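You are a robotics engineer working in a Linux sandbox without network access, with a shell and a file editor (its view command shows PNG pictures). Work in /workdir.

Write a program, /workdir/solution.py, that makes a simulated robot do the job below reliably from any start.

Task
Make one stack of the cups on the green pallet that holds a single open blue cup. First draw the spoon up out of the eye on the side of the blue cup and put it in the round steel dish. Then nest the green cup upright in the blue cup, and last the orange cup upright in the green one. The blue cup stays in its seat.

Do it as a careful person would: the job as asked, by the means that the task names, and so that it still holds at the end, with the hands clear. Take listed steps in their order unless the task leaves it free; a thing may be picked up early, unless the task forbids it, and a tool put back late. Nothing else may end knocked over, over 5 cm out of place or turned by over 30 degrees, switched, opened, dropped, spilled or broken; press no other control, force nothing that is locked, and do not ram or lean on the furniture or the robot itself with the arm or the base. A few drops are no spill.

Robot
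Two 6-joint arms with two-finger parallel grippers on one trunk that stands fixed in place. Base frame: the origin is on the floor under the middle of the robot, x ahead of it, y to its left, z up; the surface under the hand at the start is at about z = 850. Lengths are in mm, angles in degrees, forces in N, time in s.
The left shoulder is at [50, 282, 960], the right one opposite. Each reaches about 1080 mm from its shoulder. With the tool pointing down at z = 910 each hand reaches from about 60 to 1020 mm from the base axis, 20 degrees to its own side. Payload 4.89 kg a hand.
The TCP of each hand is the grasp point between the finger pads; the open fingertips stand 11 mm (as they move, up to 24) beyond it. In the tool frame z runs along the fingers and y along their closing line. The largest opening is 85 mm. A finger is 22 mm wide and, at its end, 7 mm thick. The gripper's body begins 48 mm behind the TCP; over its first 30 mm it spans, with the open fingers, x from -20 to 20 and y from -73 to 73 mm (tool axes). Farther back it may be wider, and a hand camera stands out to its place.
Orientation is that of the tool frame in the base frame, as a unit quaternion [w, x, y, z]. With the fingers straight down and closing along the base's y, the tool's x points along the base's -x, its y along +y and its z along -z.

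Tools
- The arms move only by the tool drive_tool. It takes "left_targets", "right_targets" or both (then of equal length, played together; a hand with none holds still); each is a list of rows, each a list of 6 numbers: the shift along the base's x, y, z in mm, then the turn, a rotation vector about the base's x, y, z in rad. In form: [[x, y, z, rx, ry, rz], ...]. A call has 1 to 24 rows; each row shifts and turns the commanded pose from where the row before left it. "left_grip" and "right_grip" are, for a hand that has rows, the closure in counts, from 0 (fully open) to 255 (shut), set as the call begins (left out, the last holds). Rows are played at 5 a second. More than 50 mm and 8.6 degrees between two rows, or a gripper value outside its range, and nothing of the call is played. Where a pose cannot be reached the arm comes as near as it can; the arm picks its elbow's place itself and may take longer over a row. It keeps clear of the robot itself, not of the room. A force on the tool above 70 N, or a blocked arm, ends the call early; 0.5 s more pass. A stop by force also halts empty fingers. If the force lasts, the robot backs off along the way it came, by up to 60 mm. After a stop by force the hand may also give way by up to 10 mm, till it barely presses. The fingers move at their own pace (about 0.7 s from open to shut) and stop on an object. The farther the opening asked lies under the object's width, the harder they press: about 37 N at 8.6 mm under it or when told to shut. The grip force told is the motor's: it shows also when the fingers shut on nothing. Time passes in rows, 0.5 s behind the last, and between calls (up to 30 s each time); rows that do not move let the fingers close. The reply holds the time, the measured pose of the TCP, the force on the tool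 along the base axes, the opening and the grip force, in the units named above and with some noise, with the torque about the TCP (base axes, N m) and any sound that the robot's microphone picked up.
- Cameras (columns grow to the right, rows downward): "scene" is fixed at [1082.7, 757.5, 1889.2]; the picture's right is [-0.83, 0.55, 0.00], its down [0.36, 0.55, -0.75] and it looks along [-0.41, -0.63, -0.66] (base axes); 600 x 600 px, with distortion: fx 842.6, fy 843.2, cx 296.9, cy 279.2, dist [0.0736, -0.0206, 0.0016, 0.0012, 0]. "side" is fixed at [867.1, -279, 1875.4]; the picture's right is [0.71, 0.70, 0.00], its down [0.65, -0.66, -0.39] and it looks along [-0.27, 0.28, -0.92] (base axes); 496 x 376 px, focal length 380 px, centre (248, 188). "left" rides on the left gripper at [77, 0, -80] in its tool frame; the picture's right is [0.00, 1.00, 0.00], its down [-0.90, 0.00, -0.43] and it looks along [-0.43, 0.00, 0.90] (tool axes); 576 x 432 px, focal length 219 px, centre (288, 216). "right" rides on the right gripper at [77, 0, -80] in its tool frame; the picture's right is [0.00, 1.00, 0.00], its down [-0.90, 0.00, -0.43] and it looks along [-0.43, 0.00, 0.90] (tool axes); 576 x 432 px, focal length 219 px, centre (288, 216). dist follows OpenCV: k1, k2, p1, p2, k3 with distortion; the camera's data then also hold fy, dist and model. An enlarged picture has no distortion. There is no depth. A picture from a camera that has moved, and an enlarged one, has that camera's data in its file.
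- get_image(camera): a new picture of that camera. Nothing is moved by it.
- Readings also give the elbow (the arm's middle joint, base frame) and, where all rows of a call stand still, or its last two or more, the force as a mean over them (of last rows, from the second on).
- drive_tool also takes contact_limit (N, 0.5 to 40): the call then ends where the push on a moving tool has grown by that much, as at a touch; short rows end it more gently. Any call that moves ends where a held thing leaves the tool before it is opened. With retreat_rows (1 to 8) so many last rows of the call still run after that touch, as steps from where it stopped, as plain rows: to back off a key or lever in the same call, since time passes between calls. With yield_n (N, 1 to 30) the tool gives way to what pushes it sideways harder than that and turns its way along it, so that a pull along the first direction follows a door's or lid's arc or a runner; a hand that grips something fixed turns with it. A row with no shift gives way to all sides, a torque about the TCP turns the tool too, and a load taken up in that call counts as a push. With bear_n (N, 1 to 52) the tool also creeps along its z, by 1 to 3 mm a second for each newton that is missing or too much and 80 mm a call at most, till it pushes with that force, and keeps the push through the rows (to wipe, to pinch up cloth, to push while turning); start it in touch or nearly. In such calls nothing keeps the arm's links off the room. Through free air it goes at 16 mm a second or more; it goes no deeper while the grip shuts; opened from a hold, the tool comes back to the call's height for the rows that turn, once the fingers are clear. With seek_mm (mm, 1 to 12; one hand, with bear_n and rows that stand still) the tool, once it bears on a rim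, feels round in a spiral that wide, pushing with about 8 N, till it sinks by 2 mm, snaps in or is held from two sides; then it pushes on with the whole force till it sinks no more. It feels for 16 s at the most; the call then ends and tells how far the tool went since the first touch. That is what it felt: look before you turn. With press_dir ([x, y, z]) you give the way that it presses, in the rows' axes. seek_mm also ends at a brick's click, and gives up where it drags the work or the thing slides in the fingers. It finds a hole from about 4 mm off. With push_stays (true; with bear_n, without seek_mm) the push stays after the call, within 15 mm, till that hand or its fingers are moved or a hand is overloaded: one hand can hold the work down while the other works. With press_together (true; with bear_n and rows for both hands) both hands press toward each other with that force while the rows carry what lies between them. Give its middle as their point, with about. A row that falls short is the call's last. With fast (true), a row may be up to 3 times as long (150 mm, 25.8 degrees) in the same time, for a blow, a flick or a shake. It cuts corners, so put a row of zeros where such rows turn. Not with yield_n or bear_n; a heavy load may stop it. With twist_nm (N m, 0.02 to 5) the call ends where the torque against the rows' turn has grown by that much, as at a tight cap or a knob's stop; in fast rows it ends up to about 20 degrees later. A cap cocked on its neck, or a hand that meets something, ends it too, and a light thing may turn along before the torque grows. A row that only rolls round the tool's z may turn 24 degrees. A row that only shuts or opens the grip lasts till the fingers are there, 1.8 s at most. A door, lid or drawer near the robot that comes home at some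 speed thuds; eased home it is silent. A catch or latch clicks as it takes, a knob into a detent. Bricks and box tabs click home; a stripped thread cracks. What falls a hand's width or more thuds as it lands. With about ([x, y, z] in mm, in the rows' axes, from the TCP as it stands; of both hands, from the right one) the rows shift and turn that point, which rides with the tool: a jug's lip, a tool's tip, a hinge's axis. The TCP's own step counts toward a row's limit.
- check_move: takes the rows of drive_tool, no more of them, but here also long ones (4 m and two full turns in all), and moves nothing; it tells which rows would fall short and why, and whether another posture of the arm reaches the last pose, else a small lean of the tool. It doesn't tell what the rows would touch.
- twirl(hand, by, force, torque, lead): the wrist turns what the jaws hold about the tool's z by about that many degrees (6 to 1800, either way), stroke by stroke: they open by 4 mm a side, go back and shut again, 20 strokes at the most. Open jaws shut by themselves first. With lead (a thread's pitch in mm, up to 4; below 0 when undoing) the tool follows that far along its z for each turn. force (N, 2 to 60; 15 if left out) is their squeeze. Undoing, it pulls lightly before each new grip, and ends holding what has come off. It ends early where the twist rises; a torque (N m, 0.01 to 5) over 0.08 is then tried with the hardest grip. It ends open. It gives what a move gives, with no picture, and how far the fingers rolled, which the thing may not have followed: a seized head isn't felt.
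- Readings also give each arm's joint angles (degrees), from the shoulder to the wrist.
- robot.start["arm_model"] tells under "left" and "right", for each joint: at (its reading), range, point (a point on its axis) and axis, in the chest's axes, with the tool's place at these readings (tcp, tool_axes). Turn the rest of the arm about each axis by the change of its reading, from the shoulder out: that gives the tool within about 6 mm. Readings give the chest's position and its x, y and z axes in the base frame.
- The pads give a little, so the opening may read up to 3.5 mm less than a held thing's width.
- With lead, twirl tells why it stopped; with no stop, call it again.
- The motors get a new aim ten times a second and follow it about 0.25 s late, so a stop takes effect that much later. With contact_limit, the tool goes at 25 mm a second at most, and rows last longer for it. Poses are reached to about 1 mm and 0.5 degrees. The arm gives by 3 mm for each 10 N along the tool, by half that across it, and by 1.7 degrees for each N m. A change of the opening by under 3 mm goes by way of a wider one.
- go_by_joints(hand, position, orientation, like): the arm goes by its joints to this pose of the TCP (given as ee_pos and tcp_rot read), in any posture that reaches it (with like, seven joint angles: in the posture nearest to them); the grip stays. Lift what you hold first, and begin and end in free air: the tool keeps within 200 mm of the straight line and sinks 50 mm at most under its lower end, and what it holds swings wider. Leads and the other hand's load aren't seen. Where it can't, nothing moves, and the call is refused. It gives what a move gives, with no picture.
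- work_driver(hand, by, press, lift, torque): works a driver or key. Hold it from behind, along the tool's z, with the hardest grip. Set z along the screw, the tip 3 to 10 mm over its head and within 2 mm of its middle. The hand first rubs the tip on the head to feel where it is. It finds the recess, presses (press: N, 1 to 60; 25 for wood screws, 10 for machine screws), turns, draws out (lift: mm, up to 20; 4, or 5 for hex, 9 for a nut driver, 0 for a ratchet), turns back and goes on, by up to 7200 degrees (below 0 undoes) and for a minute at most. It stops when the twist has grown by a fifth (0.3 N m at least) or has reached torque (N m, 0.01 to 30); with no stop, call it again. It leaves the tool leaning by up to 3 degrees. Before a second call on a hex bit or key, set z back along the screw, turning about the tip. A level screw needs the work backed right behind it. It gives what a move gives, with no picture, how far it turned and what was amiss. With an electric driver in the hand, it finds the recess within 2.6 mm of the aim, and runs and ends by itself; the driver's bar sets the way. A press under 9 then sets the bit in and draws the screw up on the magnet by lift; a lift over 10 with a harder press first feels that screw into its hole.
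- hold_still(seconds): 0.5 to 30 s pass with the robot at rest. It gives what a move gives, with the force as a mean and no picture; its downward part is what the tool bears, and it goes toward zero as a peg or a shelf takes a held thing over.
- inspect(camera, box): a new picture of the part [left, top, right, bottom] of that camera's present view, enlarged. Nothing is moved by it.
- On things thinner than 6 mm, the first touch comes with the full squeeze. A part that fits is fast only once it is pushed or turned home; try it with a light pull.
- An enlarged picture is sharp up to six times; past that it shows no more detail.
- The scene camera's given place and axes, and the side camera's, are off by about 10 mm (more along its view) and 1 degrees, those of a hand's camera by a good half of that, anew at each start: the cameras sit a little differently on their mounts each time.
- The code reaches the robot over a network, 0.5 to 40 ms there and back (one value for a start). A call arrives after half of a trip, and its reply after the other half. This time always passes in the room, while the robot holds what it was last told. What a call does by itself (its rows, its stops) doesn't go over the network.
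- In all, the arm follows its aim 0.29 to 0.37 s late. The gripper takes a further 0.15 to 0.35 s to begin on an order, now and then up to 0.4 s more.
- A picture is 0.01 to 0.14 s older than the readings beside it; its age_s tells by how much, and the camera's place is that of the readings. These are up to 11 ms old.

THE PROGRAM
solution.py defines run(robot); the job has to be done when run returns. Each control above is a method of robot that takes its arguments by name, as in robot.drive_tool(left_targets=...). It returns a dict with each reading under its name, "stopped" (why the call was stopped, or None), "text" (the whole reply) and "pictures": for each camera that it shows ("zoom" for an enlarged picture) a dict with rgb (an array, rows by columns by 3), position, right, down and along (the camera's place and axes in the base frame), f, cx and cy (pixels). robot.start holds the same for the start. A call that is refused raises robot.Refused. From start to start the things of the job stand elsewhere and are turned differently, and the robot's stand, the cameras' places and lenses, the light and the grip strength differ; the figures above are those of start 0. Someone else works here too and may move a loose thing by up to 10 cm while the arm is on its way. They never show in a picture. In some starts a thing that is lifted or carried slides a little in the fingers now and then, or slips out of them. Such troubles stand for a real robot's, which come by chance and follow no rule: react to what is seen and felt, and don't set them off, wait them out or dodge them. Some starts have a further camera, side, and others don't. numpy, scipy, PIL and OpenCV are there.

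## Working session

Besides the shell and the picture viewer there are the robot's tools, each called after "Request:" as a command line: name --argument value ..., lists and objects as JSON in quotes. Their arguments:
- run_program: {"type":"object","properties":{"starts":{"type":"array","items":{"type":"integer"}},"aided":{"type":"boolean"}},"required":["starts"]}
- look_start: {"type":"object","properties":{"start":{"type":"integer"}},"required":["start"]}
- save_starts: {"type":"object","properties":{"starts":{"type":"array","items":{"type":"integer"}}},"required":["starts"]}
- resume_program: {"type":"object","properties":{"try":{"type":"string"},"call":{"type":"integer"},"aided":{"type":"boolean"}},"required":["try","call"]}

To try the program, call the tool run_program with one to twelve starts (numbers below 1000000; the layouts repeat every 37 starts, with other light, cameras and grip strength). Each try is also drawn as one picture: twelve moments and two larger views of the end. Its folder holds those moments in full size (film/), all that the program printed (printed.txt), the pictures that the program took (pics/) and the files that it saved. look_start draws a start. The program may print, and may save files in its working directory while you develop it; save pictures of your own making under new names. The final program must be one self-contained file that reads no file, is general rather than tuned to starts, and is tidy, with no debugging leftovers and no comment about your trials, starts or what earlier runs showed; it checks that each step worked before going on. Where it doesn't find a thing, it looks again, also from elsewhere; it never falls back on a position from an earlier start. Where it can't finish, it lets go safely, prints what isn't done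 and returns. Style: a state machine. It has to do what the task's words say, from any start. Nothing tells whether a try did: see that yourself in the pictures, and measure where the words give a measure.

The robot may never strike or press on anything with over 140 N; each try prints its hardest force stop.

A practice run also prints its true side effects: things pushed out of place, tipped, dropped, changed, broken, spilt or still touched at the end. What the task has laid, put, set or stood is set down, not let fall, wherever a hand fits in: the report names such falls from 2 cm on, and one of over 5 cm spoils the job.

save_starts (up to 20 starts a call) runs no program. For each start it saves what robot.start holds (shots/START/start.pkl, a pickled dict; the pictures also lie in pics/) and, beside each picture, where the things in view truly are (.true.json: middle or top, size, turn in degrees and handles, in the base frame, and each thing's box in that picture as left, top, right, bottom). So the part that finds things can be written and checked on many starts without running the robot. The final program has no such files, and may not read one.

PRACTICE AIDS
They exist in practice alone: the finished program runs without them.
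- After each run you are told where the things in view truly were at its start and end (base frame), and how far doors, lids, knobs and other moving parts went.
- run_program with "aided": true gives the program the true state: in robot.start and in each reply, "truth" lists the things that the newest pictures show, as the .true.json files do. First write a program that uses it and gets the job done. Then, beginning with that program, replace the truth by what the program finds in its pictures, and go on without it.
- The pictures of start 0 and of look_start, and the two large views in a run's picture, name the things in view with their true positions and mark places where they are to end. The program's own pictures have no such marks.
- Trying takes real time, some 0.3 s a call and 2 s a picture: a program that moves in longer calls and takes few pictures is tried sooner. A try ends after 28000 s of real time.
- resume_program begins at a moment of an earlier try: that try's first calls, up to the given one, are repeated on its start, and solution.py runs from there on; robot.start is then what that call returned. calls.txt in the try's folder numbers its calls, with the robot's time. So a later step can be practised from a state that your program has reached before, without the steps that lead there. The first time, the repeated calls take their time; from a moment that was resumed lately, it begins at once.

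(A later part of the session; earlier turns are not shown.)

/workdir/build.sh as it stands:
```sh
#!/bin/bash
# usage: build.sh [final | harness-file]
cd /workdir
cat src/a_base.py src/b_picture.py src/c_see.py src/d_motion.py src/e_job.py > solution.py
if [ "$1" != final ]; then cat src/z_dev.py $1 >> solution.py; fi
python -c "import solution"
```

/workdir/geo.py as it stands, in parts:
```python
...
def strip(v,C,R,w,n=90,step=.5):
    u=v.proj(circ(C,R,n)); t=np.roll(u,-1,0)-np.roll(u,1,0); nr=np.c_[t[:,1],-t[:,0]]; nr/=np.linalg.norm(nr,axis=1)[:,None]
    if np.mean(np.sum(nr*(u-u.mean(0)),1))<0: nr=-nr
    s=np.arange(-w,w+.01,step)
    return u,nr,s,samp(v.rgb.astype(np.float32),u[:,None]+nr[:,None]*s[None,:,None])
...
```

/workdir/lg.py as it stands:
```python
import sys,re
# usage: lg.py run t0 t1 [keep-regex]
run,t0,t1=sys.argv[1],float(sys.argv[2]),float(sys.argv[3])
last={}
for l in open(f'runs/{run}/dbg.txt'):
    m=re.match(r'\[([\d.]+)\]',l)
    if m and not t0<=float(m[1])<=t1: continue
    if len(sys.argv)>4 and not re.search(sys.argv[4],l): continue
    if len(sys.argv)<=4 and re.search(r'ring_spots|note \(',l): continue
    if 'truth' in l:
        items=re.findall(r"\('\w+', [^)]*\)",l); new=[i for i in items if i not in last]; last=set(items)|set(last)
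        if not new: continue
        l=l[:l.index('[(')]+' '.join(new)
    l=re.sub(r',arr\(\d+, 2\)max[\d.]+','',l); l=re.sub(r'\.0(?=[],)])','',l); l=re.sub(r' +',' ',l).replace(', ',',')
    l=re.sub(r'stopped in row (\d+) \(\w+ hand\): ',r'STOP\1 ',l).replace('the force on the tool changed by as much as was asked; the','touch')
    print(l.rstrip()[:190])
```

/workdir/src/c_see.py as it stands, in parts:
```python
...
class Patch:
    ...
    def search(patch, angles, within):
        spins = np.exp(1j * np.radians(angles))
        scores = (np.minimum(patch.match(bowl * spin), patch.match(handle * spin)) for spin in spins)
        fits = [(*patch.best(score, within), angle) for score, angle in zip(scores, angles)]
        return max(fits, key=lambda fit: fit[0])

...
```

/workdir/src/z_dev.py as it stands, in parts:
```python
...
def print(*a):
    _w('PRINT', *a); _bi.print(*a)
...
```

```bash
cd /workdir && python lg.py 033_start194 141 290 | cut -c1-175 | grep -v 'cup_spots' | head -120
```

```text
[141.3] go right [778,14,1092] n 5 err [-0.6,-0.2,0.3] post [721,18,76] w 85.6 0.0
[141.3] truth 33 ('cof',[624,-226,867],91,174) ('ste',[625,-227,871],176,0) ('cup',[787,87,950],-39,0) ('cup',[779,84,925],-100,0) ('cup',[451,197,898],55,0)
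[141.3] find_mouth (pic33,[780.6,92.2,972.2]) -> (1.00,[779.9,92.1,997.2],[0,0,1])
[141.3] STATE find_cup
[146.7] go right [340,-560,1240] n 21 err [2.8,-0.9,3.5] post [557,0,-52] w 85.6 0.0
[150.7] go left [698,150,1178] n 16 err [-1.1,-0.6,-1.5] post [577,34,-3] w 85.3 0.0
[150.7] find_mouth (pic34,[779.9,92.1,996.7]) -> (1.00,[770.3,99.6,1004.6],[0,-0.01,1])
[154.8] go left [738,130,1094] n 15 err [0.2,0.5,2.3] post [633,23,-93] w 85.3 0.1
[154.8] find_mouth (pic35,[770.3,99.6,1004.6]) -> (1.00,[772.4,86,1006.8],[0.01,-0,1])
[159.4] go left [724,124,1115] n 17 err [1.7,1,0.3] post [522,47,-3] w 85.3 0.1
[159.4] find_mouth (pic36,[772.4,86,1006.8]) -> (1.00,[768.7,99.2,1002],[0,-0.01,1])
[164.3] go left [748,94,1099] n 19 err [-0.9,-0.9,0.2] post [680,10,93] w 85.3 0.0
[164.3] find_mouth (pic37,[768.7,99.2,1002]) -> (1.00,[781.3,102,1007.7],[-0.01,0,1])
[167.1] go left [795,32,1123] n 8 err [-1,-0.4,0.9] post [729,23,87] w 85.3 0.0
[167.1] find_mouth (pic38,[781.3,102,1007.7]) -> (1.00,[777.8,95.1,1009.5],[-0.01,-0.02,1])
[167.1] fit_mount (((pic34),(pic35),(pic36),(pic37),(pic38)),[777.8,95.1,1009.5]) -> ([1.51,-2.01,14.19,-0.01,-0.92,-0.35],[780.5,92.3,996.2],0.06)
[171.2] go left [429,23,1023] n 15 err [2.5,-1.3,0.3] post [577,-11,-25] w 85.3 0.0
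[176.7] go left [486,338,1004] n 23 err [-0.9,2.7,-0.8] post [412,-13,-108] w 85.3 0.1
[176.7] find_mouth (pic42,[460,220,944.5]) -> (0.98,[446,189.5,944.7],[0,0,1])
[176.7] find_mouth (pic40,[446,189.5,944.7]) -> (0.94,[445.4,190.5,943.9],[0,0,1])
[176.7] find_mouth (pic42,[446,189.5,944.7]) -> (0.99,[446,189.5,944.7],[0,0,1])
[176.7] cup_pose ((pic40,pic42),orange) -> ([446,189.5,944.7],[0,0,1])
[176.7] STATE pinch_cup
[179.6] go left [430,249,1053] n 9 err [0.2,-0.9,-1.1] post [415,3,-105] w 85.3 0.1
[179.6] find_mouth (pic43,[446,189.5,944.7]) -> (1.00,[445.5,189.8,944.9],[0,0,1])
[179.6] eye_fit (pic43,[445.5,189.8,944.9]) -> arr(180,)max0.45
[182.4] go left [400,207,1010] n 9 err [0.7,2,0.4] post [368,8,-81] w 25.7 0.1
[182.4] plan 3 of 50 open 26 (159.00,1)
[182.4] find_mouth (pic44,[445.5,189.8,944.9]) -> (0.91,[445.2,189.9,944.9],[0,0,1])
[184.6] go left [404,206,982] n 7 err [-0.7,-0.1,0.3] post [349,8,-81] w 25.7 0.0
[184.6] find_mouth (pic45,[445.5,189.8,944.9]) -> (0.80,[445.3,190,944.8],[0,0,1])
[187.5] go left [409,204,940] n 10 err [0.3,-0.9,0.3] post [326,8,-81] w 25.7 0.2
[189.4] go left [410,203,941] n 1 err [0.1,0,0.1] post [326,8,-81] w 5.5 23.6
[190.8] go left [410,203,969] n 5 err [0.2,0.3,-0.2] post [344,8,-81] w 5.5 0.0
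[190.8] PRINT pinch_cup: the load has slipped out of the fingers
[190.8] STATE recover
[192.7] go left [410,203,968] n 1 err [0,-0.1,-1] post [344,8,-81] w 19.9 0.0
[194.8] go left [403,206,1017] n 7 err [0.3,0.8,-0.8] post [373,8,-81] w 19.9 0.1
[194.8] STATE survey
[197.9] go left [437,235,1248] n 12 err [-0.2,-2.2,1.3] post [534,20,-33] w 85.5 0.2
[201.6] go left [462,368,1273] n 15 err [-0,0.8,0.1] post [571,-10,107] w 85.5 0.1
[205.5] go left [340,560,1240] n 16 err [0.9,1.7,-0.2] post [554,-0,52] w 85.5 0.0
[208.4] go right [437,-235,1248] n 11 err [-3.2,4.2,-4.6] post [528,20,34] w 85.6 0.1
[212.2] go right [462,-368,1273] n 15 err [1.9,-2.1,2] post [574,-10,-107] w 85.6 0.0
[212.2] STATE check_stack
[217.2] go right [699,109,1113] n 18 err [-3.1,0.6,-1.4] post [713,24,-104] w 85.6 0.2
[217.2] truth 52 ('cup',[463,191,898],58,0)
[217.2] find_mouth (pic52,[779.9,92.1,972.2]) -> (1.00,[780.2,91.7,997.1],[-0,-0,1])
[217.2] STATE find_cup
[222.9] go right [340,-560,1240] n 23 err [4.1,-3.2,-3.3] post [552,0,-51] w 85.6 0.1
[227] go left [437,16,1024] n 17 err [-0.6,-1.4,-0.5] post [578,-10,-24] w 85.5 0.0
[230.2] go left [579,245,1037] n 12 err [-1.2,-0.8,-3.5] post [553,-11,59] w 85.5 0.0
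[230.2] find_mouth (pic56,[475,210,944.5]) -> (0.97,[458.7,184.2,945.2],[0,0,1])
[230.2] find_mouth (pic54,[458.7,184.2,945.2]) -> (1.00,[458,184.3,944.1],[0,0,1])
[230.2] find_mouth (pic56,[458.7,184.2,945.2]) -> (0.97,[458.7,184.2,945.2],[0,0,1])
[230.2] cup_pose ((pic54,pic56),orange) -> ([458.7,184.2,945.2],[0,0,1])
[230.2] STATE pinch_cup
[233.4] go left [459,122,1053] n 10 err [1.8,-0.6,1.7] post [533,-5,64] w 85.5 0.1
[233.4] find_mouth (pic57,[458.7,184.2,945.2]) -> (1.00,[458.2,183.9,945],[0,0,1])
[233.4] eye_fit (pic57,[458.2,183.9,945]) -> arr(180,)max0.45
[235.6] go left [412,198,1010] n 6 err [-1.8,0.5,-0.4] post [375,9,94] w 26.1 0.0
[235.6] plan 4 of 50 open 26 (163.00,-1)
[235.6] find_mouth (pic58,[458.2,183.9,945]) -> (0.90,[458.6,184.2,944.9],[0,0,1])
[237.9] go left [416,197,982] n 7 err [1.5,1.4,1.2] post [361,9,94] w 26.1 0.0
[238.9] go left [416,197,982] n 2 err [-0.3,-0.4,-0.5] post [362,8,94] w 26.1 0.0
[238.9] find_mouth (pic59,[458.2,183.9,945]) -> (0.79,[458.9,184.2,944.4],[0,0,1])
[241.8] go left [422,195,940] n 10 err [-1,-0.8,1] post [340,8,94] w 26.1 0.0
[242.9] go left [422,195,940] n 2 err [0.7,0.9,0] post [338,8,94] w 26.1 0.0
[244.7] go left [423,196,940] n 1 err [0,-0.1,0.1] post [339,8,93] w 4.8 22.7
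[246.2] go left [423,196,968] n 5 err [-0.6,-1.1,1.5] post [358,8,93] w 3.0 1.3
[246.2] PRINT pinch_cup: the load has slipped out of the fingers
[246.2] STATE recover
[248.3] go left [422,195,970] n 1 err [0.1,0,-0.5] post [358,8,93] w 20.0 0.4
[250.2] go left [415,197,1019] n 6 err [1.1,0.5,0.1] post [387,8,93] w 20.0 0.1
[250.2] STATE survey
[255.1] go left [437,235,1248] n 21 err [-1.1,1.2,-2.3] post [527,20,-32] w 85.3 0.0
[258.8] go left [462,368,1273] n 15 err [1,-1.3,0.7] post [572,-10,106] w 85.3 0.1
[262.7] go left [340,560,1240] n 16 err [-2.1,0.7,1.3] post [554,-0,53] w 85.3 0.3
[265.6] go right [437,-235,1248] n 11 err [-0.6,0.8,5] post [536,20,33] w 85.6 0.1
[269.3] go right [462,-368,1273] n 15 err [-1.8,0.4,-0.3] post [572,-10,-107] w 85.6 0.1
[269.3] STATE check_stack
[274.6] go right [700,109,1113] n 18 err [-1.6,0.5,-5.8] post [712,24,-104] w 85.6 0.1
[274.6] truth 66 ('cup',[461,192,898],62,0)
[274.6] find_mouth (pic66,[780.2,91.7,972.2]) -> (1.00,[780.4,92,997],[0.01,-0,1])
[274.6] STATE find_cup
[280.5] go right [340,-560,1240] n 23 err [-1,-2.6,5] post [558,0,-53] w 85.6 0.0
[284.6] go left [437,16,1024] n 17 err [1,-0.3,-0.6] post [578,-9,-24] w 85.3 0.0
[287.8] go left [574,245,1037] n 12 err [-1.6,2.1,0.8] post [552,-11,59] w 85.3 0.0
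[287.8] find_mouth (pic70,[475,210,944.5]) -> (0.93,[456.7,184.6,945.4],[0,0,1])
[287.8] find_mouth (pic68,[456.7,184.6,945.4]) -> (0.92,[456.3,184.9,943.9],[0,0,1])
[287.8] find_mouth (pic70,[456.7,184.6,945.4]) -> (0.93,[456.7,184.6,945.4],[0,0,1])
[287.8] cup_pose ((pic68,pic70),orange) -> ([456.7,184.6,945.4],[0,0,1])
[287.8] STATE pinch_cup
```

```bash
cd /workdir && for f in runs/0{18,26,27,30,33}_start*/dbg.txt; do grep -B3 'PRINT.*\(slipped\|did not come up\)' $f | grep -E ' go |PRINT' | awk -v f=${f:5:12} '/ go /{l=$0} /PRINT/{sub(/.*post \[[^]]*\]/,"",l); print f, $1, $3, substr(l,1,80)}'; done; echo; echo "min grip force in carrying moves:"; python - <<'E'
import glob,re
for f in sorted(glob.glob('runs/0[123]*_start*/dbg.txt')):
    if not re.search(r'0(18|26|27|30|33)_',f): continue
    st=None
    for l in open(f):
        m=re.search(r'STATE (\w+)',l)
        if m: st=m[1]
        m=re.search(r' go .* w ([\d.]+) ([\d.]+)',l)
        if m and st in('nest_cup','lay_spoon','set_cup_down') and 0.6<float(m[2])<12: print(f[5:17],st,l.strip()[:10],m[1],m[2])
E
```

```text
018_start43/ [70.0] lay_spoon:  w 25.6 0.0 stopped in row 10 (right hand): the held thing left the tool; the co
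018_start54/ [181.7] nest_cup:  w 0.1 33.3 stopped in row 17 (left hand): the held thing left the tool; the com
026_start128 [74.7] lay_spoon:  w 25.0 0.1 stopped in row 9 (right hand): the held thing left the tool; the com
027_start86/ [110.0] nest_cup:  w 0.1 20.0 stopped in row 13 (right hand): the held thing left the tool; the co
027_start86/ [165.4] set_cup_down:  w 52.4 0.6 stopped in row 8 (right hand): the held thing left the tool; the com
027_start90/ [111.8] nest_cup:  w 0.0 24.4 stopped in row 14 (right hand): the held thing left the tool; the co
030_start150 [152.3] pinch_cup:  w 7.3 0.3  
033_start191 [148.9] nest_cup:  w 0.0 19.3 stopped in row 11 (right hand): the held thing left the tool; the co
033_start193 [144.6] nest_cup:  w 0.0 22.9 stopped in row 9 (right hand): the held thing left the tool; the com
033_start194 [190.8] pinch_cup:  w 5.5 0.0  
033_start194 [246.2] pinch_cup:  w 3.0 1.3  

min grip force in carrying moves:
018_start44/ lay_spoon [66.3]     29.1 10.6
018_start44/ lay_spoon [71.1]     29.1 11.2
018_start45/ lay_spoon [64.6]     29.1 8.3
018_start45/ lay_spoon [69.5]     29.1 8.6
018_start46/ lay_spoon [68.0]     28.5 6.1
018_start46/ lay_spoon [72.8]     28.5 5.2
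018_start46/ lay_spoon [73.8]     28.5 5.0
018_start47/ lay_spoon [105.3]    28.9 10.6
018_start47/ lay_spoon [110.1]    29.2 10.7
018_start48/ lay_spoon [69.3]     29.3 10.9
018_start48/ lay_spoon [74.3]     29.3 10.9
018_start49/ lay_spoon [69.5]     29.3 11.4
018_start49/ lay_spoon [74.2]     29.3 11.9
018_start50/ lay_spoon [73.5]     29.3 10.8
018_start50/ lay_spoon [78.3]     29.3 11.6
018_start50/ lay_spoon [79.3]     29.3 11.0
018_start52/ lay_spoon [69.4]     29.4 11.5
018_start52/ lay_spoon [74.3]     29.4 11.4
018_start53/ lay_spoon [68.8]     28.7 9.9
018_start53/ lay_spoon [73.6]     29.1 10.1
026_start127 lay_spoon [68.5]     28.8 9.4
026_start127 lay_spoon [73.3]     29.3 9.8
026_start128 lay_spoon [72.4]     29.0 10.8
026_start129 lay_spoon [67.2]     28.5 10.9
026_start129 lay_spoon [71.9]     28.5 9.6
026_start129 lay_spoon [72.9]     28.5 9.6
026_start130 lay_spoon [68.9]     28.9 8.2
026_start130 lay_spoon [73.7]     28.9 9.0
026_start75/ lay_spoon [69.4]     29.3 9.1
026_start75/ lay_spoon [74.2]     29.3 9.1
026_start76/ lay_spoon [74.2]     28.1 11.8
026_start77/ lay_spoon [66.9]     29.1 11.9
026_start77/ lay_spoon [71.7]     29.1 11.8
026_start79/ lay_spoon [70.3]     29.1 10.7
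026_start79/ lay_spoon [75.2]     29.1 10.4
026_start92/ lay_spoon [67.2]     29.0 11.8
026_start92/ lay_spoon [71.9]     29.0 11.7
026_start93/ lay_spoon [67.8]     29.0 11.6
026_start93/ lay_spoon [72.6]     29.0 11.5
027_start84/ lay_spoon [106.9]    29.1 11.2
027_start84/ lay_spoon [111.6]    29.1 10.9
027_start84/ lay_spoon [112.8]    29.1 11.4
027_start86/ lay_spoon [69.5]     29.3 10.0
027_start86/ lay_spoon [74.2]     29.3 9.8
027_start90/ lay_spoon [69.2]     29.2 11.3
027_start90/ lay_spoon [74.0]     29.2 11.1
030_start151 lay_spoon [68.6]     29.4 8.5
030_start151 lay_spoon [73.5]     29.4 8.7
030_start154 lay_spoon [68.8]     29.3 7.1
030_start154 lay_spoon [73.5]     29.3 6.7
030_start155 lay_spoon [69.4]     29.1 10.0
030_start155 lay_spoon [74.2]     29.1 9.7
030_start155 lay_spoon [75.3]     29.1 9.5
033_start185 lay_spoon [72.8]     29.1 8.0
033_start185 lay_spoon [77.5]     29.1 7.5
033_start188 lay_spoon [67.3]     28.1 6.6
033_start188 lay_spoon [72.0]     27.3 4.1
033_start188 lay_spoon [73.0]     27.3 3.6
033_start191 lay_spoon [70.5]     28.3 6.5
033_start191 lay_spoon [75.2]     27.5 5.7
033_start191 lay_spoon [76.4]     27.5 5.3
033_start192 lay_spoon [69.6]     29.1 11.6
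033_start194 lay_spoon [67.7]     29.2 8.9
033_start194 lay_spoon [72.4]     29.2 8.7
033_start194 lay_spoon [73.5]     29.2 9.1
```

```bash
cd /workdir && ./build.sh final && wc solution.py && awk 'length>120{print FILENAME": "FNR}' solution.py; python -m pyflakes solution.py 2>&1 | head; python - <<'E'
import ast,re,collections
src=open('solution.py').read(); t=ast.parse(src)
words=collections.Counter(re.findall(r'[A-Za-z_]\w*',src))
names=set()
for n in ast.walk(t):
    if isinstance(n,(ast.FunctionDef,ast.ClassDef)): names.add(n.name)
    if isinstance(n,ast.Name) and isinstance(n.ctx,ast.Store): names.add(n.id)
    if isinstance(n,ast.Attribute) and isinstance(n.ctx,ast.Store): names.add(n.attr)
    if isinstance(n,ast.alias): names.add(n.asname or n.name)
print('once only:',[n for n in names if words[n]<2])
for f in ast.walk(t):
    if isinstance(f,ast.FunctionDef):
        st={n.id for n in ast.walk(f) if isinstance(n,ast.Name) and isinstance(n.ctx,ast.Store)}|{a.arg for a in f.args.args}
        ld={n.id for n in ast.walk(f) if isinstance(n,ast.Name) and isinstance(n.ctx,ast.Load)}
        u=st-ld-{'_','self'}
        if u: print(f.name,u)
E
grep -n -i -E 'truth|debug|open\(|pickle|trial|start [0-9]|sleep|TODO' solution.py; grep -n '#' solution.py | cut -c1-150
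```

```text
 1375  8068 68433 solution.py
python3.13: No module named pyflakes
once only: ['nest_cup', 'lay_spoon', 'find_spoon', 'check_stack', 'drag_spoon', 'fetch_spoon', 'set_cup_down', 'pinch_cup', 'raise_cup', 'survey', 'recover', 'draw_spoon', 'find_cup']
23:# The hand and the arm.
35:# For each measure of an arm's posture: its limits, the easy range between them, and the strain per unit outside it.
45:# For the left arm, and mirrored for the right: where it rests, and the places from which and at which it surveys.
52:# Views of the stack that tell the mount of a hand's camera: azimuth from the arm's side, elevation, distance, roll.
55:# The cups.
73:# The spoon. Its outlines are halves, from the widest part of its bowl, with the real axis toward the bowl's tip.
82:# The dish.
91:# Lowest hue, highest hue and least saturation; lime is the colour of the pallets.
111:# ---------------------------------------------------------------- geometry
192:# ---------------------------------------------------------------- pictures
241:# ---------------------------------------------------------------- colours
292:# ---------------------------------------------------------------- outlines
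553:# ---------------------------------------------------------------- arms and free space
794:# ---------------------------------------------------------------- grips
851:# ---------------------------------------------------------------- the job
905:    # ------------------------------------------------------------ shared steps
1029:    # ------------------------------------------------------------ looking over the table
1072:    # ------------------------------------------------------------ the spoon
1199:    # ------------------------------------------------------------ the cups
```

Request:
run_program --starts '[20,21,22,23,24,25,26,27,28,29]' --aided false

```text
start 20: the program ran to its end; ended at 194 s after 140 calls; force stops 0; side effects: none; picture: runs/034_start20/film.png
truly, at the start (base frame, mm): coffee spoon middle [794.0, 34.0, 942.0], turned -24.0 degrees; steel parts dish middle [628.0, -149.0, 871.0], turned 101.0 degrees; cup middle [526.0, 19.0, 898.0], turned -111.0 degrees; cup middle [802.0, 73.0, 925.0], turned -100.0 degrees; cup middle [531.0, 225.0, 898.0], turned -23.0 degrees
truly, at the end (base frame, mm): coffee spoon middle [628.0, -151.0, 867.0], turned 91.0 degrees; steel parts dish middle [628.0, -149.0, 871.0], turned 101.0 degrees; cup middle [802.0, 75.0, 951.0], turned -89.0 degrees; cup middle [801.0, 75.0, 925.0], turned -102.0 degrees; cup middle [809.0, 79.0, 976.0], turned -31.0 degrees; cup pallet middle [600.0, -605.0, 875.0], turned -90.0 degrees
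Done: the spoon is in the dish and the cups are stacked.

start 21: the program ran to its end; ended at 170 s after 123 calls; force stops 0; side effects: none; picture: runs/034_start21/film.png
truly, at the start (base frame, mm): coffee spoon middle [778.0, -7.0, 942.0], turned -24.0 degrees; steel parts dish middle [439.0, -308.0, 871.0], turned -144.0 degrees; cup middle [381.0, 16.0, 898.0], turned -91.0 degrees; cup middle [786.0, 32.0, 925.0], turned -100.0 degrees; cup middle [610.0, 216.0, 898.0], turned 39.0 degrees; puzzle tray middle [620.0, 370.0, 856.0], turned -88.0 degrees
truly, at the end (base frame, mm): coffee spoon middle [439.0, -309.0, 867.0], turned 90.0 degrees; steel parts dish middle [439.0, -308.0, 871.0], turned -144.0 degrees; cup middle [786.0, 32.0, 951.0], turned -92.0 degrees; cup middle [785.0, 32.0, 925.0], turned -102.0 degrees; cup middle [793.0, 46.0, 974.0], turned 43.0 degrees; lid stopper middle [529.0, 685.0, 872.0], turned to 0.0 degrees (shut 0.0, open 80.0); cup lid middle [519.0, 703.0, 860.0], turned 110.0 degrees
truly, parts that move: lid stopper turns from 0 (shut) to 80 (open) degrees: 0 at the start, 0 to 0 on the way, 0 at the end
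Done: the spoon is in the dish and the cups are stacked.

start 22: the program ran to its end; ended at 223 s after 160 calls; force stops 0; side effects: none; picture: runs/034_start22/film.png
truly, at the start (base frame, mm): coffee spoon middle [803.0, 43.0, 942.0], turned -24.0 degrees; steel parts dish middle [546.0, -412.0, 871.0], turned 45.0 degrees; cup middle [598.0, -39.0, 898.0], turned -12.0 degrees; cup middle [811.0, 82.0, 925.0], turned -100.0 degrees; cup middle [458.0, 157.0, 898.0], turned 79.0 degrees
truly, at the end (base frame, mm): coffee spoon middle [545.0, -410.0, 867.0], turned 73.0 degrees; steel parts dish middle [546.0, -412.0, 871.0], turned 45.0 degrees; cup middle [820.0, 91.0, 949.0], turned -10.0 degrees; cup middle [810.0, 84.0, 925.0], turned -100.0 degrees; cup middle [812.0, 100.0, 972.0], turned 80.0 degrees
pinch_cup: the green cup is not as it was seen
Done: the spoon is in the dish and the cups are stacked.

start 23: the program ran to its end; ended at 359 s after 251 calls; force stops 0; side effects: cup tipped; cup was pushed out of place; coffee spoon was let fall 4 cm into its place; picture: runs/034_start23/film.png
truly, at the start (base frame, mm): coffee spoon middle [894.0, 119.0, 942.0], turned -24.0 degrees; steel parts dish middle [600.0, -125.0, 871.0], turned 142.0 degrees; cup middle [465.0, 46.0, 898.0], turned -90.0 degrees; cup middle [902.0, 158.0, 925.0], turned -100.0 degrees; cup middle [542.0, 423.0, 898.0], turned -3.0 degrees; puzzle tray middle [670.0, 420.0, 856.0], turned -88.0 degrees
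truly, at the end (base frame, mm): coffee spoon middle [868.0, 97.0, 859.0], turned -117.0 degrees; steel parts dish middle [600.0, -125.0, 871.0], turned 142.0 degrees; cup middle [465.0, 46.0, 898.0], turned -90.0 degrees; cup middle [870.0, 113.0, 906.0], turned 30.0 degrees; cup middle [542.0, 423.0, 898.0], turned -3.0 degrees
truly, parts that move: rail carriage slides from 0 (shut) to 300 (open) mm: 0 at the start, 0 to 0 on the way, 0 at the end
lay_spoon: the hand has no room at the dish
find_spoon: the rim of the blue cup is not seen
find_spoon: the rim of the blue cup is not seen
find_spoon: the rim of the blue cup is not seen
find_spoon: the rim of the blue cup is not seen
find_spoon: the rim of the blue cup is not seen
find_spoon: the rim of the blue cup is not seen
find_spoon: the rim of the blue cup is not seen
Not done: the spoon is not in the dish; the green cup is not nested; the orange cup is not nested.

start 24: the program ran to its end; ended at 398 s after 281 calls; force stops 0; side effects: none; picture: runs/034_start24/film.png
truly, at the start (base frame, mm): coffee spoon middle [894.0, -72.0, 942.0], turned -24.0 degrees; steel parts dish middle [856.0, -311.0, 871.0], turned 104.0 degrees; cup middle [636.0, -132.0, 898.0], turned -51.0 degrees; cup middle [902.0, -33.0, 925.0], turned -100.0 degrees; cup middle [824.0, 210.0, 898.0], turned -162.0 degrees
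truly, at the end (base frame, mm): coffee spoon middle [853.0, -314.0, 867.0], turned 106.0 degrees; steel parts dish middle [856.0, -311.0, 871.0], turned 104.0 degrees; cup middle [907.0, -31.0, 949.0], turned -54.0 degrees; cup middle [901.0, -33.0, 925.0], turned -99.0 degrees; cup middle [701.0, 37.0, 898.0], turned -172.0 degrees
nest_cup: the hand cannot bring the cup into the stack
nest_cup: the hand cannot bring the cup into the stack
nest_cup: the hand cannot bring the cup into the stack
nest_cup: the hand cannot bring the cup into the stack
nest_cup: the hand cannot bring the cup into the stack
nest_cup: the hand cannot bring the cup into the stack
nest_cup: the hand cannot bring the cup into the stack
Not done: the orange cup is not nested.

start 25: the program ran to its end; ended at 329 s after 250 calls; force stops 0; side effects: none; picture: runs/034_start25/film.png
truly, at the start (base frame, mm): coffee spoon middle [894.0, -59.0, 942.0], turned -24.0 degrees; steel parts dish middle [811.0, -196.0, 871.0], turned -82.0 degrees; cup middle [480.0, -104.0, 898.0], turned 133.0 degrees; cup middle [902.0, -20.0, 925.0], turned -100.0 degrees; cup middle [679.0, 120.0, 898.0], turned -59.0 degrees
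truly, at the end (base frame, mm): coffee spoon middle [813.0, -201.0, 867.0], turned 107.0 degrees; steel parts dish middle [812.0, -198.0, 871.0], turned -82.0 degrees; cup middle [584.0, -73.0, 898.0], turned 132.0 degrees; cup middle [902.0, -19.0, 925.0], turned -102.0 degrees; cup middle [679.0, 120.0, 898.0], turned -59.0 degrees
pinch_cup: the green cup is not as it was seen
nest_cup: the hand cannot bring the cup into the stack
nest_cup: the hand cannot bring the cup into the stack
nest_cup: the hand cannot bring the cup into the stack
nest_cup: the hand cannot bring the cup into the stack
nest_cup: the hand cannot bring the cup into the stack
nest_cup: the hand cannot bring the cup into the stack
nest_cup: the hand cannot bring the cup into the stack
Not done: the green cup is not nested; the orange cup is not nested.

start 26: the program ran to its end; ended at 205 s after 155 calls; force stops 0; side effects: none; picture: runs/034_start26/film.png
truly, at the start (base frame, mm): coffee spoon middle [688.0, 93.0, 942.0], turned -24.0 degrees; steel parts dish middle [528.0, -194.0, 871.0], turned 156.0 degrees; cup middle [507.0, 74.0, 898.0], turned -87.0 degrees; cup middle [696.0, 132.0, 925.0], turned -100.0 degrees; cup middle [459.0, 452.0, 898.0], turned -58.0 degrees; puzzle tray middle [620.0, 470.0, 856.0], turned -88.0 degrees; cup pallet middle [754.0, 194.0, 875.0], turned -90.0 degrees; L-shaped puzzle piece middle [643.0, -314.0, 853.0], turned -172.0 degrees
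truly, at the end (base frame, mm): coffee spoon middle [526.0, -192.0, 867.0], turned 89.0 degrees; steel parts dish middle [528.0, -194.0, 871.0], turned 156.0 degrees; cup middle [698.0, 134.0, 949.0], turned -83.0 degrees; cup middle [695.0, 134.0, 925.0], turned -102.0 degrees; cup middle [704.0, 137.0, 972.0], turned -38.0 degrees
truly, parts that move: lid stopper turns from 0 (shut) to 80 (open) degrees: 0 at the start, 0 to 0 on the way, 0 at the end
pinch_cup: the green cup is not as it was seen
Done: the spoon is in the dish and the cups are stacked.

start 27: the program ran to its end; ended at 177 s after 137 calls; force stops 0; side effects: none; picture: runs/034_start27/film.png
truly, at the start (base frame, mm): coffee spoon middle [794.0, -32.0, 942.0], turned -24.0 degrees; steel parts dish middle [501.0, -231.0, 871.0], turned -12.0 degrees; cup middle [544.0, -20.0, 898.0], turned 25.0 degrees; cup middle [802.0, 7.0, 925.0], turned -100.0 degrees; cup middle [473.0, 128.0, 898.0], turned 123.0 degrees
truly, at the end (base frame, mm): coffee spoon middle [501.0, -230.0, 867.0], turned 91.0 degrees; steel parts dish middle [501.0, -231.0, 871.0], turned -12.0 degrees; cup middle [810.0, 19.0, 950.0], turned 25.0 degrees; cup middle [801.0, 7.0, 925.0], turned -101.0 degrees; cup middle [799.0, 23.0, 974.0], turned 115.0 degrees; cup pallet middle [600.0, -605.0, 875.0], turned -90.0 degrees
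pinch_cup: the green cup is not as it was seen
Done: the spoon is in the dish and the cups are stacked.

start 28: the program ran to its end; ended at 182 s after 141 calls; force stops 0; side effects: none; picture: runs/034_start28/film.png
truly, at the start (base frame, mm): coffee spoon middle [794.0, -165.0, 942.0], turned -24.0 degrees; steel parts dish middle [598.0, -485.0, 871.0], turned -35.0 degrees; cup middle [776.0, -325.0, 898.0], turned 22.0 degrees; cup middle [802.0, -126.0, 925.0], turned -100.0 degrees; cup middle [495.0, 213.0, 898.0], turned -179.0 degrees
truly, at the end (base frame, mm): coffee spoon middle [597.0, -484.0, 867.0], turned 78.0 degrees; steel parts dish middle [598.0, -485.0, 871.0], turned -35.0 degrees; cup middle [809.0, -112.0, 949.0], turned 29.0 degrees; cup middle [800.0, -124.0, 925.0], turned -101.0 degrees; cup middle [794.0, -111.0, 974.0], turned 148.0 degrees
truly, parts that move: lid stopper turns from 0 (shut) to 80 (open) degrees: 0 at the start, 0 to 0 on the way, 0 at the end
pinch_cup: the green cup is not as it was seen
Done: the spoon is in the dish and the cups are stacked.

start 29: the program ran to its end; ended at 363 s after 257 calls; force stops 0; side effects: cup tipped; cup was pushed out of place; picture: runs/034_start29/film.png
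truly, at the start (base frame, mm): coffee spoon middle [894.0, 123.0, 942.0], turned -24.0 degrees; steel parts dish middle [706.0, -199.0, 871.0], turned -179.0 degrees; cup middle [452.0, 19.0, 898.0], turned -6.0 degrees; cup middle [902.0, 162.0, 925.0], turned -100.0 degrees; cup middle [720.0, 216.0, 898.0], turned -127.0 degrees; puzzle tray middle [670.0, 420.0, 856.0], turned -88.0 degrees
truly, at the end (base frame, mm): coffee spoon middle [889.0, 103.0, 912.0], turned 87.0 degrees; steel parts dish middle [706.0, -199.0, 871.0], turned -179.0 degrees; cup middle [452.0, 19.0, 898.0], turned -6.0 degrees; cup middle [892.0, 160.0, 919.0], turned -99.0 degrees; cup middle [720.0, 216.0, 898.0], turned -127.0 degrees
find_spoon: there is no free place to look from
lay_spoon: the hand has no room at the dish
find_spoon: the rim of the blue cup is not seen
find_spoon: the rim of the blue cup is not seen
find_spoon: the rim of the blue cup is not seen
find_spoon: the rim of the blue cup is not seen
find_spoon: the rim of the blue cup is not seen
find_spoon: the rim of the blue cup is not seen
find_spoon: the rim of the blue cup is not seen
Not done: the spoon is not in the dish; the green cup is not nested; the orange cup is not nested.
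```

View /workdir/runs/034_start23/film.png

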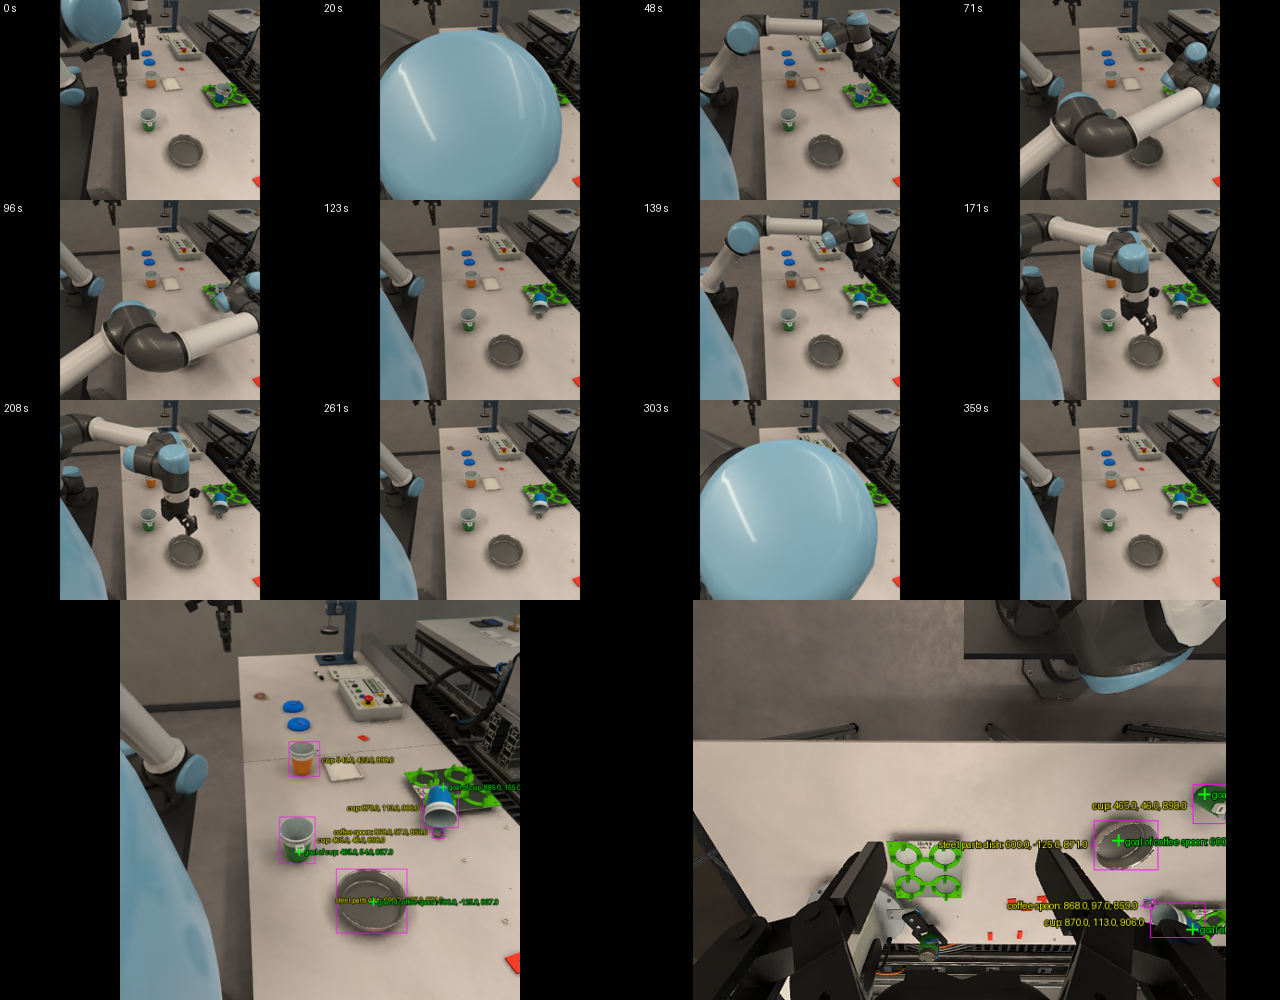

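```bash
cd /workdir && cp solution.py final_v1.py && cp -r src src_v2 && ./build.sh
```

```text
(no output)
```

Request:
run_program --starts '[23,24,25,29]' --aided true

```text
start 23: the program ran to its end; ended at 359 s after 251 calls; force stops 0; side effects: cup tipped; cup was pushed out of place; coffee spoon was let fall 4 cm into its place; picture: runs/035_start23/film.png
truly, at the start (base frame, mm): coffee spoon middle [894.0, 119.0, 942.0], turned -24.0 degrees; steel parts dish middle [600.0, -125.0, 871.0], turned 142.0 degrees; cup middle [465.0, 46.0, 898.0], turned -90.0 degrees; cup middle [902.0, 158.0, 925.0], turned -100.0 degrees; cup middle [542.0, 423.0, 898.0], turned -3.0 degrees; puzzle tray middle [670.0, 420.0, 856.0], turned -88.0 degrees
truly, at the end (base frame, mm): coffee spoon middle [897.0, 118.0, 897.0], turned -80.0 degrees; steel parts dish middle [600.0, -125.0, 871.0], turned 142.0 degrees; cup middle [465.0, 46.0, 898.0], turned -90.0 degrees; cup middle [902.0, 155.0, 919.0], turned -107.0 degrees; cup middle [542.0, 423.0, 898.0], turned -3.0 degrees
truly, parts that move: rail carriage slides from 0 (shut) to 300 (open) mm: 0 at the start, 0 to 0 on the way, 0 at the end
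lay_spoon: the hand has no room at the dish
find_spoon: the rim of the blue cup is not seen
find_spoon: the rim of the blue cup is not seen
find_spoon: the rim of the blue cup is not seen
find_spoon: the rim of the blue cup is not seen
find_spoon: the rim of the blue cup is not seen
find_spoon: the rim of the blue cup is not seen
find_spoon: the rim of the blue cup is not seen
Not done: the spoon is not in the dish; the green cup is not nested; the orange cup is not nested.

start 24: the program ran to its end; ended at 394 s after 278 calls; force stops 0; side effects: none; picture: runs/035_start24/film.png
truly, at the start (base frame, mm): coffee spoon middle [894.0, -72.0, 942.0], turned -24.0 degrees; steel parts dish middle [856.0, -311.0, 871.0], turned 104.0 degrees; cup middle [636.0, -132.0, 898.0], turned -51.0 degrees; cup middle [902.0, -33.0, 925.0], turned -100.0 degrees; cup middle [824.0, 210.0, 898.0], turned -162.0 degrees
truly, at the end (base frame, mm): coffee spoon middle [851.0, -311.0, 867.0], turned 106.0 degrees; steel parts dish middle [856.0, -311.0, 871.0], turned 104.0 degrees; cup middle [909.0, -30.0, 949.0], turned -51.0 degrees; cup middle [902.0, -32.0, 925.0], turned -101.0 degrees; cup middle [701.0, 38.0, 898.0], turned -171.0 degrees
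nest_cup: the hand cannot bring the cup into the stack
nest_cup: the hand cannot bring the cup into the stack
nest_cup: the hand cannot bring the cup into the stack
nest_cup: the hand cannot bring the cup into the stack
nest_cup: the hand cannot bring the cup into the stack
nest_cup: the hand cannot bring the cup into the stack
nest_cup: the hand cannot bring the cup into the stack
Not done: the orange cup is not nested.

start 25: the program ran to its end; ended at 330 s after 254 calls; force stops 0; side effects: none; picture: runs/035_start25/film.png
truly, at the start (base frame, mm): coffee spoon middle [894.0, -59.0, 942.0], turned -24.0 degrees; steel parts dish middle [811.0, -196.0, 871.0], turned -82.0 degrees; cup middle [480.0, -104.0, 898.0], turned 133.0 degrees; cup middle [902.0, -20.0, 925.0], turned -100.0 degrees; cup middle [679.0, 120.0, 898.0], turned -59.0 degrees
truly, at the end (base frame, mm): coffee spoon middle [808.0, -199.0, 867.0], turned 108.0 degrees; steel parts dish middle [811.0, -196.0, 871.0], turned -82.0 degrees; cup middle [584.0, -78.0, 898.0], turned 158.0 degrees; cup middle [902.0, -19.0, 925.0], turned -102.0 degrees; cup middle [679.0, 120.0, 898.0], turned -59.0 degrees
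nest_cup: the hand cannot bring the cup into the stack
pinch_cup: the green cup is not as it was seen
nest_cup: the hand cannot bring the cup into the stack
nest_cup: the hand cannot bring the cup into the stack
nest_cup: the hand cannot bring the cup into the stack
nest_cup: the hand cannot bring the cup into the stack
nest_cup: the hand cannot bring the cup into the stack
nest_cup: the hand cannot bring the cup into the stack
Not done: the green cup is not nested; the orange cup is not nested.

start 29: the program ran to its end; ended at 361 s after 256 calls; force stops 0; side effects: cup tipped; cup was pushed out of place; spoon was dropped, not set down; coffee spoon was let fall 12 cm into its place; picture: runs/035_start29/film.png
truly, at the start (base frame, mm): coffee spoon middle [894.0, 123.0, 942.0], turned -24.0 degrees; steel parts dish middle [706.0, -199.0, 871.0], turned -179.0 degrees; cup middle [452.0, 19.0, 898.0], turned -6.0 degrees; cup middle [902.0, 162.0, 925.0], turned -100.0 degrees; cup middle [720.0, 216.0, 898.0], turned -127.0 degrees; puzzle tray middle [670.0, 420.0, 856.0], turned -88.0 degrees
truly, at the end (base frame, mm): coffee spoon middle [924.0, 64.0, 853.0], turned -108.0 degrees; steel parts dish middle [706.0, -199.0, 871.0], turned -179.0 degrees; cup middle [452.0, 19.0, 898.0], turned -6.0 degrees; cup middle [896.0, 159.0, 920.0], turned -45.0 degrees; cup middle [720.0, 216.0, 898.0], turned -127.0 degrees
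find_spoon: there is no free place to look from
lay_spoon: the hand has no room at the dish
find_spoon: the rim of the blue cup is not seen
find_spoon: the rim of the blue cup is not seen
find_spoon: the rim of the blue cup is not seen
find_spoon: the rim of the blue cup is not seen
find_spoon: the rim of the blue cup is not seen
find_spoon: the rim of the blue cup is not seen
find_spoon: the rim of the blue cup is not seen
Not done: the spoon is not in the dish; the green cup is not nested; the orange cup is not nested.
```

```bash
cd /workdir && echo == 23; python lg.py 035_start23 20 110 | grep -v cup_spots | cut -c1-260; echo == 29;  python lg.py 035_start29 20 135 | grep -v -E 'cup_spots|find_mouth' | cut -c1-260
```

```text
== 23
[25.2] go right [340,-560,1240] n 16 err [0.2,0,0.6] post [554,0,-52] w 85.2 0.1
[29.3] go left [794,210,1155] n 17 err [-1.9,-2.4,0.6] post [625,34,-0] w 85.2 0.0
[29.3] truth 6 ('cof',[894,119,942],-24,90) ('ste',[600,-125,871],142,0) ('cup',[465,46,898],-90,0) ('cup',[902,158,925],-100,0) ('cup',[542,423,898],-3,0)
[29.3] find_mouth (pic6,[883,169.5,972.7]) -> (1.00,[901.2,160,963.3],[0.01,-0,1])
[33.5] go left [872,185,1055] n 15 err [1,1.7,-1.4] post [720,21,-87] w 85.2 0.0
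[33.5] find_mouth (pic7,[901.2,160,963.3]) -> (1.00,[909.7,162.6,965.9],[-0,0.01,1])
[37.9] go left [856,189,1075] n 16 err [0.9,1,-0] post [602,47,-0] w 85.2 0.0
[37.9] find_mouth (pic8,[909.7,162.6,965.9]) -> (1.00,[903.8,160.5,964.3],[0.01,-0,1])
[42.9] go left [878,153,1060] n 19 err [-0.5,-1.3,-0.8] post [746,12,96] w 85.2 0.1
[42.9] find_mouth (pic9,[903.8,160.5,964.3]) -> (1.00,[900.9,168.8,963.1],[0,-0.01,1])
[46.3] go left [878,101,1078] n 11 err [-0.5,0.2,-0.2] post [734,25,125] w 85.2 0.1
[46.3] find_mouth (pic10,[900.9,168.8,963.1]) -> (1.00,[906.8,172,965],[-0,-0.01,1])
[46.3] fit_mount (((pic6),(pic7),(pic8),(pic9),(pic10)),[906.8,172,965]) -> ([3.99,5.71,-5.67,-0.63,0.28,-0.04],[903.3,166.6,971.9],0.05)
[48.2] go left [880,99,1087] n 3 err [0.1,1.2,-0.7] post [740,25,125] w 85.2 0.1
[48.2] find_mouth (pic11,[903.3,166.6,971.9]) -> (1.00,[903.3,166.8,972.8],[0,0,1])
[48.2] eye_fit (pic11,[903.3,166.8,971.9]) -> arr(240,)max0.37
[48.2] bowl_fit (pic11,arr(240,3)max974.91) -> arr(240,)max0.80
[52.5] go left [818,37,994] n 16 err [1.8,-0.2,2.5] post [781,2,165] w 85.2 0.1
[52.5] bowl_fit (pic12,arr(1330,3)max983.71) -> arr(1330,)max0.53
[52.5] STATE draw_spoon
[55.8] go left [540,-153,1080] n 12 err [1,-1.4,-0.7] post [722,3,107] w 85.2 0.1
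[55.8] find_dish (pic13,[593.5,-121.7,892]) -> (0.83,[601,-124.7,892])
[61.3] go left [340,560,1240] n 23 err [-2.4,2.6,-2.1] post [550,0,53] w 85.2 0.0
[66.6] go right [831,102,1155] n 23 err [1.4,-0.9,-3.3] post [773,35,2] w 85.2 0.0
[66.6] find_mouth (pic14,[903.3,166.8,971.9]) -> (1.00,[901,167.7,974.2],[-0,-0,1])
[71.9] go right [882,174,1084] n 21 err [-1.5,0.8,2.3] post [800,41,-97] w 85.2 0.0
[71.9] find_mouth (pic15,[901,167.7,974.2]) -> (1.00,[901.2,164.6,972.9],[0,0,1])
[77.5] go right [856,126,1082] n 21 err [-0.4,-0.4,-0.9] post [736,48,-2] w 85.2 0.0
[77.5] find_mouth (pic16,[901.2,164.6,972.9]) -> (0.91,[900.7,167.3,973.6],[-0,-0.01,1])
[82.5] go right [890,136,1080] n 20 err [0.6,-1,0.1] post [789,49,95] w 85.2 0.1
[82.5] find_mouth (pic17,[900.7,167.3,973.6]) -> (1.00,[902.7,167.4,974.5],[-0.01,-0,1])
[86.7] go right [857,80,1050] n 15 err [0.1,0.7,0.8] post [756,30,125] w 85.2 0.0
[86.7] find_mouth (pic18,[902.7,167.4,974.5]) -> (1.00,[903.4,165.4,974.7],[-0,0.01,1])
[86.7] fit_mount (((pic14),(pic15),(pic16),(pic17),(pic18)),[903.4,165.4,974.7]) -> ([-0.98,0.08,1.13,0.14,-0.15,-0.27],[902.6,166.5,972.6],0.07)
[95.3] go right [887,77,1013] n 34 err [0.1,-0.1,-1.6] post [780,22,-58] w 44.1 0.1
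[95.3] plan 264 of 1 open 44 45
[97.9] go right [893,108,981] n 10 err [-0.1,0.5,0.4] post [792,23,-56] w 44.1 0.0
[99.7] go right [893,108,981] n 1 err [0.1,-0.1,0.4] post [791,24,-56] w 29.4 14.7
[103.2] go right [890,91,1069] n 14 err [0.6,0.3,-1.1] post [806,22,-57] w 29.4 14.0
[103.2] STATE lay_spoon
[103.2] PRINT lay_spoon: the hand has no room at the dish
[103.2] STATE recover
[108.5] go right [890,92,874] n 40 err [-0.1,0.8,105.8] post [784,22,-57] w 28.5 14.7 STOP20 touch
== 29
[25.4] go right [827,105,1156] n 18 err [1.1,-0.4,0.1] post [774,34,2] w 85.4 0.0
[25.4] truth 6 ('cof',[894,123,942],-24,90) ('ste',[706,-199,871],-179,0) ('cup',[452,19,898],-6,0) ('cup',[902,162,925],-100,0) ('cup',[720,216,898],-127,0)
[30.7] go right [878,173,1078] n 21 err [-0.3,0.1,-0.2] post [793,41,-97] w 85.4 0.0
[36] go right [865,128,1083] n 21 err [-0.5,0.9,-0.9] post [745,47,-2] w 85.4 0.0
[41.4] go right [888,134,1074] n 20 err [-0.3,-1.6,1] post [785,49,95] w 85.4 0.0
[45.5] go right [854,90,1045] n 15 err [-0.5,-0.1,-0.5] post [755,30,125] w 85.4 0.1
[45.5] fit_mount (((pic6),(pic7),(pic8),(pic9),(pic10)),[900.8,177.8,976.5]) -> ([4.7,3.79,3.29,-0.79,-0.48,-0.42],[903.4,171.2,972.1],0.05)
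[47.2] go right [858,83,1048] n 3 err [-0.7,0.3,0.3] post [755,30,125] w 85.4 0.0
[47.2] eye_fit (pic11,[903,171.1,972.1]) -> arr(240,)max0.24
[47.2] bowl_fit (pic11,arr(240,3)max975.14) -> arr(240,)max0.47
[47.2] PRINT find_spoon: there is no free place to look from
[47.2] STATE recover
[47.2] STATE survey
[53.1] go right [437,-235,1248] n 21 err [-0.3,-0.7,-1] post [531,20,33] w 85.4 0.0
[56.8] go right [462,-368,1273] n 15 err [2,0.3,-0.1] post [572,-10,-106] w 85.4 0.0
[60.6] go right [340,-560,1240] n 16 err [-0.5,0.5,0.7] post [554,-0,-52] w 85.4 0.2
[63.5] go left [437,235,1248] n 11 err [0.8,-0.6,-0.5] post [532,20,-33] w 85.3 0.0
[67.1] go left [462,368,1273] n 15 err [0.2,-0.7,0.9] post [571,-10,107] w 85.3 0.0
[67.1] STATE find_spoon
[72.1] go left [340,560,1240] n 16 err [-0.2,-1.5,0.9] post [555,-0,52] w 85.3 0.0
[79.5] go right [821,196,1078] n 28 err [-0.1,-1.4,-0.9] post [740,51,-122] w 85.4 0.1
[79.5] eye_fit (pic18,[903.1,170.8,972.1]) -> arr(240,)max0.29
[79.5] bowl_fit (pic18,arr(240,3)max975.14) -> arr(240,)max0.40
[82.3] go right [807,65,1021] n 9 err [-1.3,1.4,0.7] post [748,14,-123] w 85.4 0.1
[82.3] bowl_fit (pic19,arr(1330,3)max983.94) -> arr(1330,)max0.65
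[82.3] STATE draw_spoon
[85.1] go right [659,-155,1079] n 9 err [-0.4,-0.3,-0.1] post [630,5,-120] w 85.4 0.0
[85.1] find_dish (pic20,[703,-198.7,891.4]) -> (0.83,[706,-198.7,891.4])
[89.4] go right [886,81,1013] n 18 err [-0.2,1.1,-0.7] post [779,23,-56] w 44.6 0.0
[89.4] plan 164 of 1 open 44 45
[92] go right [893,112,981] n 10 err [1.1,-0.3,0.1] post [791,25,-53] w 44.6 0.1
[94] go right [894,112,981] n 1 err [-0.2,-0.4,0.6] post [791,25,-53] w 29.1 7.2
[97.4] go right [889,95,1069] n 14 err [0,0.3,-1.5] post [800,25,-54] w 29.1 6.4
[97.4] STATE lay_spoon
[97.4] PRINT lay_spoon: the hand has no room at the dish
[97.4] STATE recover
[101] go right [889,96,874] n 40 err [1.4,-0.6,149.7] post [789,25,-54] w 29.1 6.6 STOP11 touch
[102.6] go right [891,95,1024] n 1 err [-0.1,0.4,0.9] post [790,25,-54] w 42.1 0.2
[104.6] go right [883,61,1060] n 7 err [-0.1,-0.5,0.1] post [779,23,-57] w 42.1 0.1
[104.6] STATE survey
[108.6] go right [437,-235,1248] n 17 err [0.6,-1,-0.8] post [529,20,32] w 85.2 0.0
[112.3] go right [462,-368,1273] n 15 err [-0.6,0.3,0.5] post [571,-10,-106] w 85.2 0.0
[116.1] go right [340,-560,1240] n 16 err [-0.4,1,-0.6] post [552,-0,-52] w 85.2 0.0
[119] go left [437,235,1248] n 11 err [-1.1,-0.5,-0.4] post [531,20,-33] w 85.3 0.1
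[122.6] go left [462,368,1273] n 15 err [1.2,0.6,-1.3] post [570,-10,107] w 85.3 0.0
[122.6] STATE find_spoon
[127.6] go left [340,560,1240] n 16 err [-1.5,0,-0.2] post [552,-0,52] w 85.3 0.1
[131.7] go right [719,-139,1079] n 17 err [-2.1,-0.9,-0.2] post [729,-5,-59] w 85.2 0.0
[131.7] truth 27 ('cof',[924,64,853],-108,174) ('cup',[896,159,920],-45,67)
[131.7] find_dish (pic27,[703,-198.7,891.4]) -> (0.77,[706,-198.7,891.4])
[131.7] find_lying_spoon (pic28,[706,-198.7,867.4]) -> (0.17,[682,-183.5,867.4],235)
```

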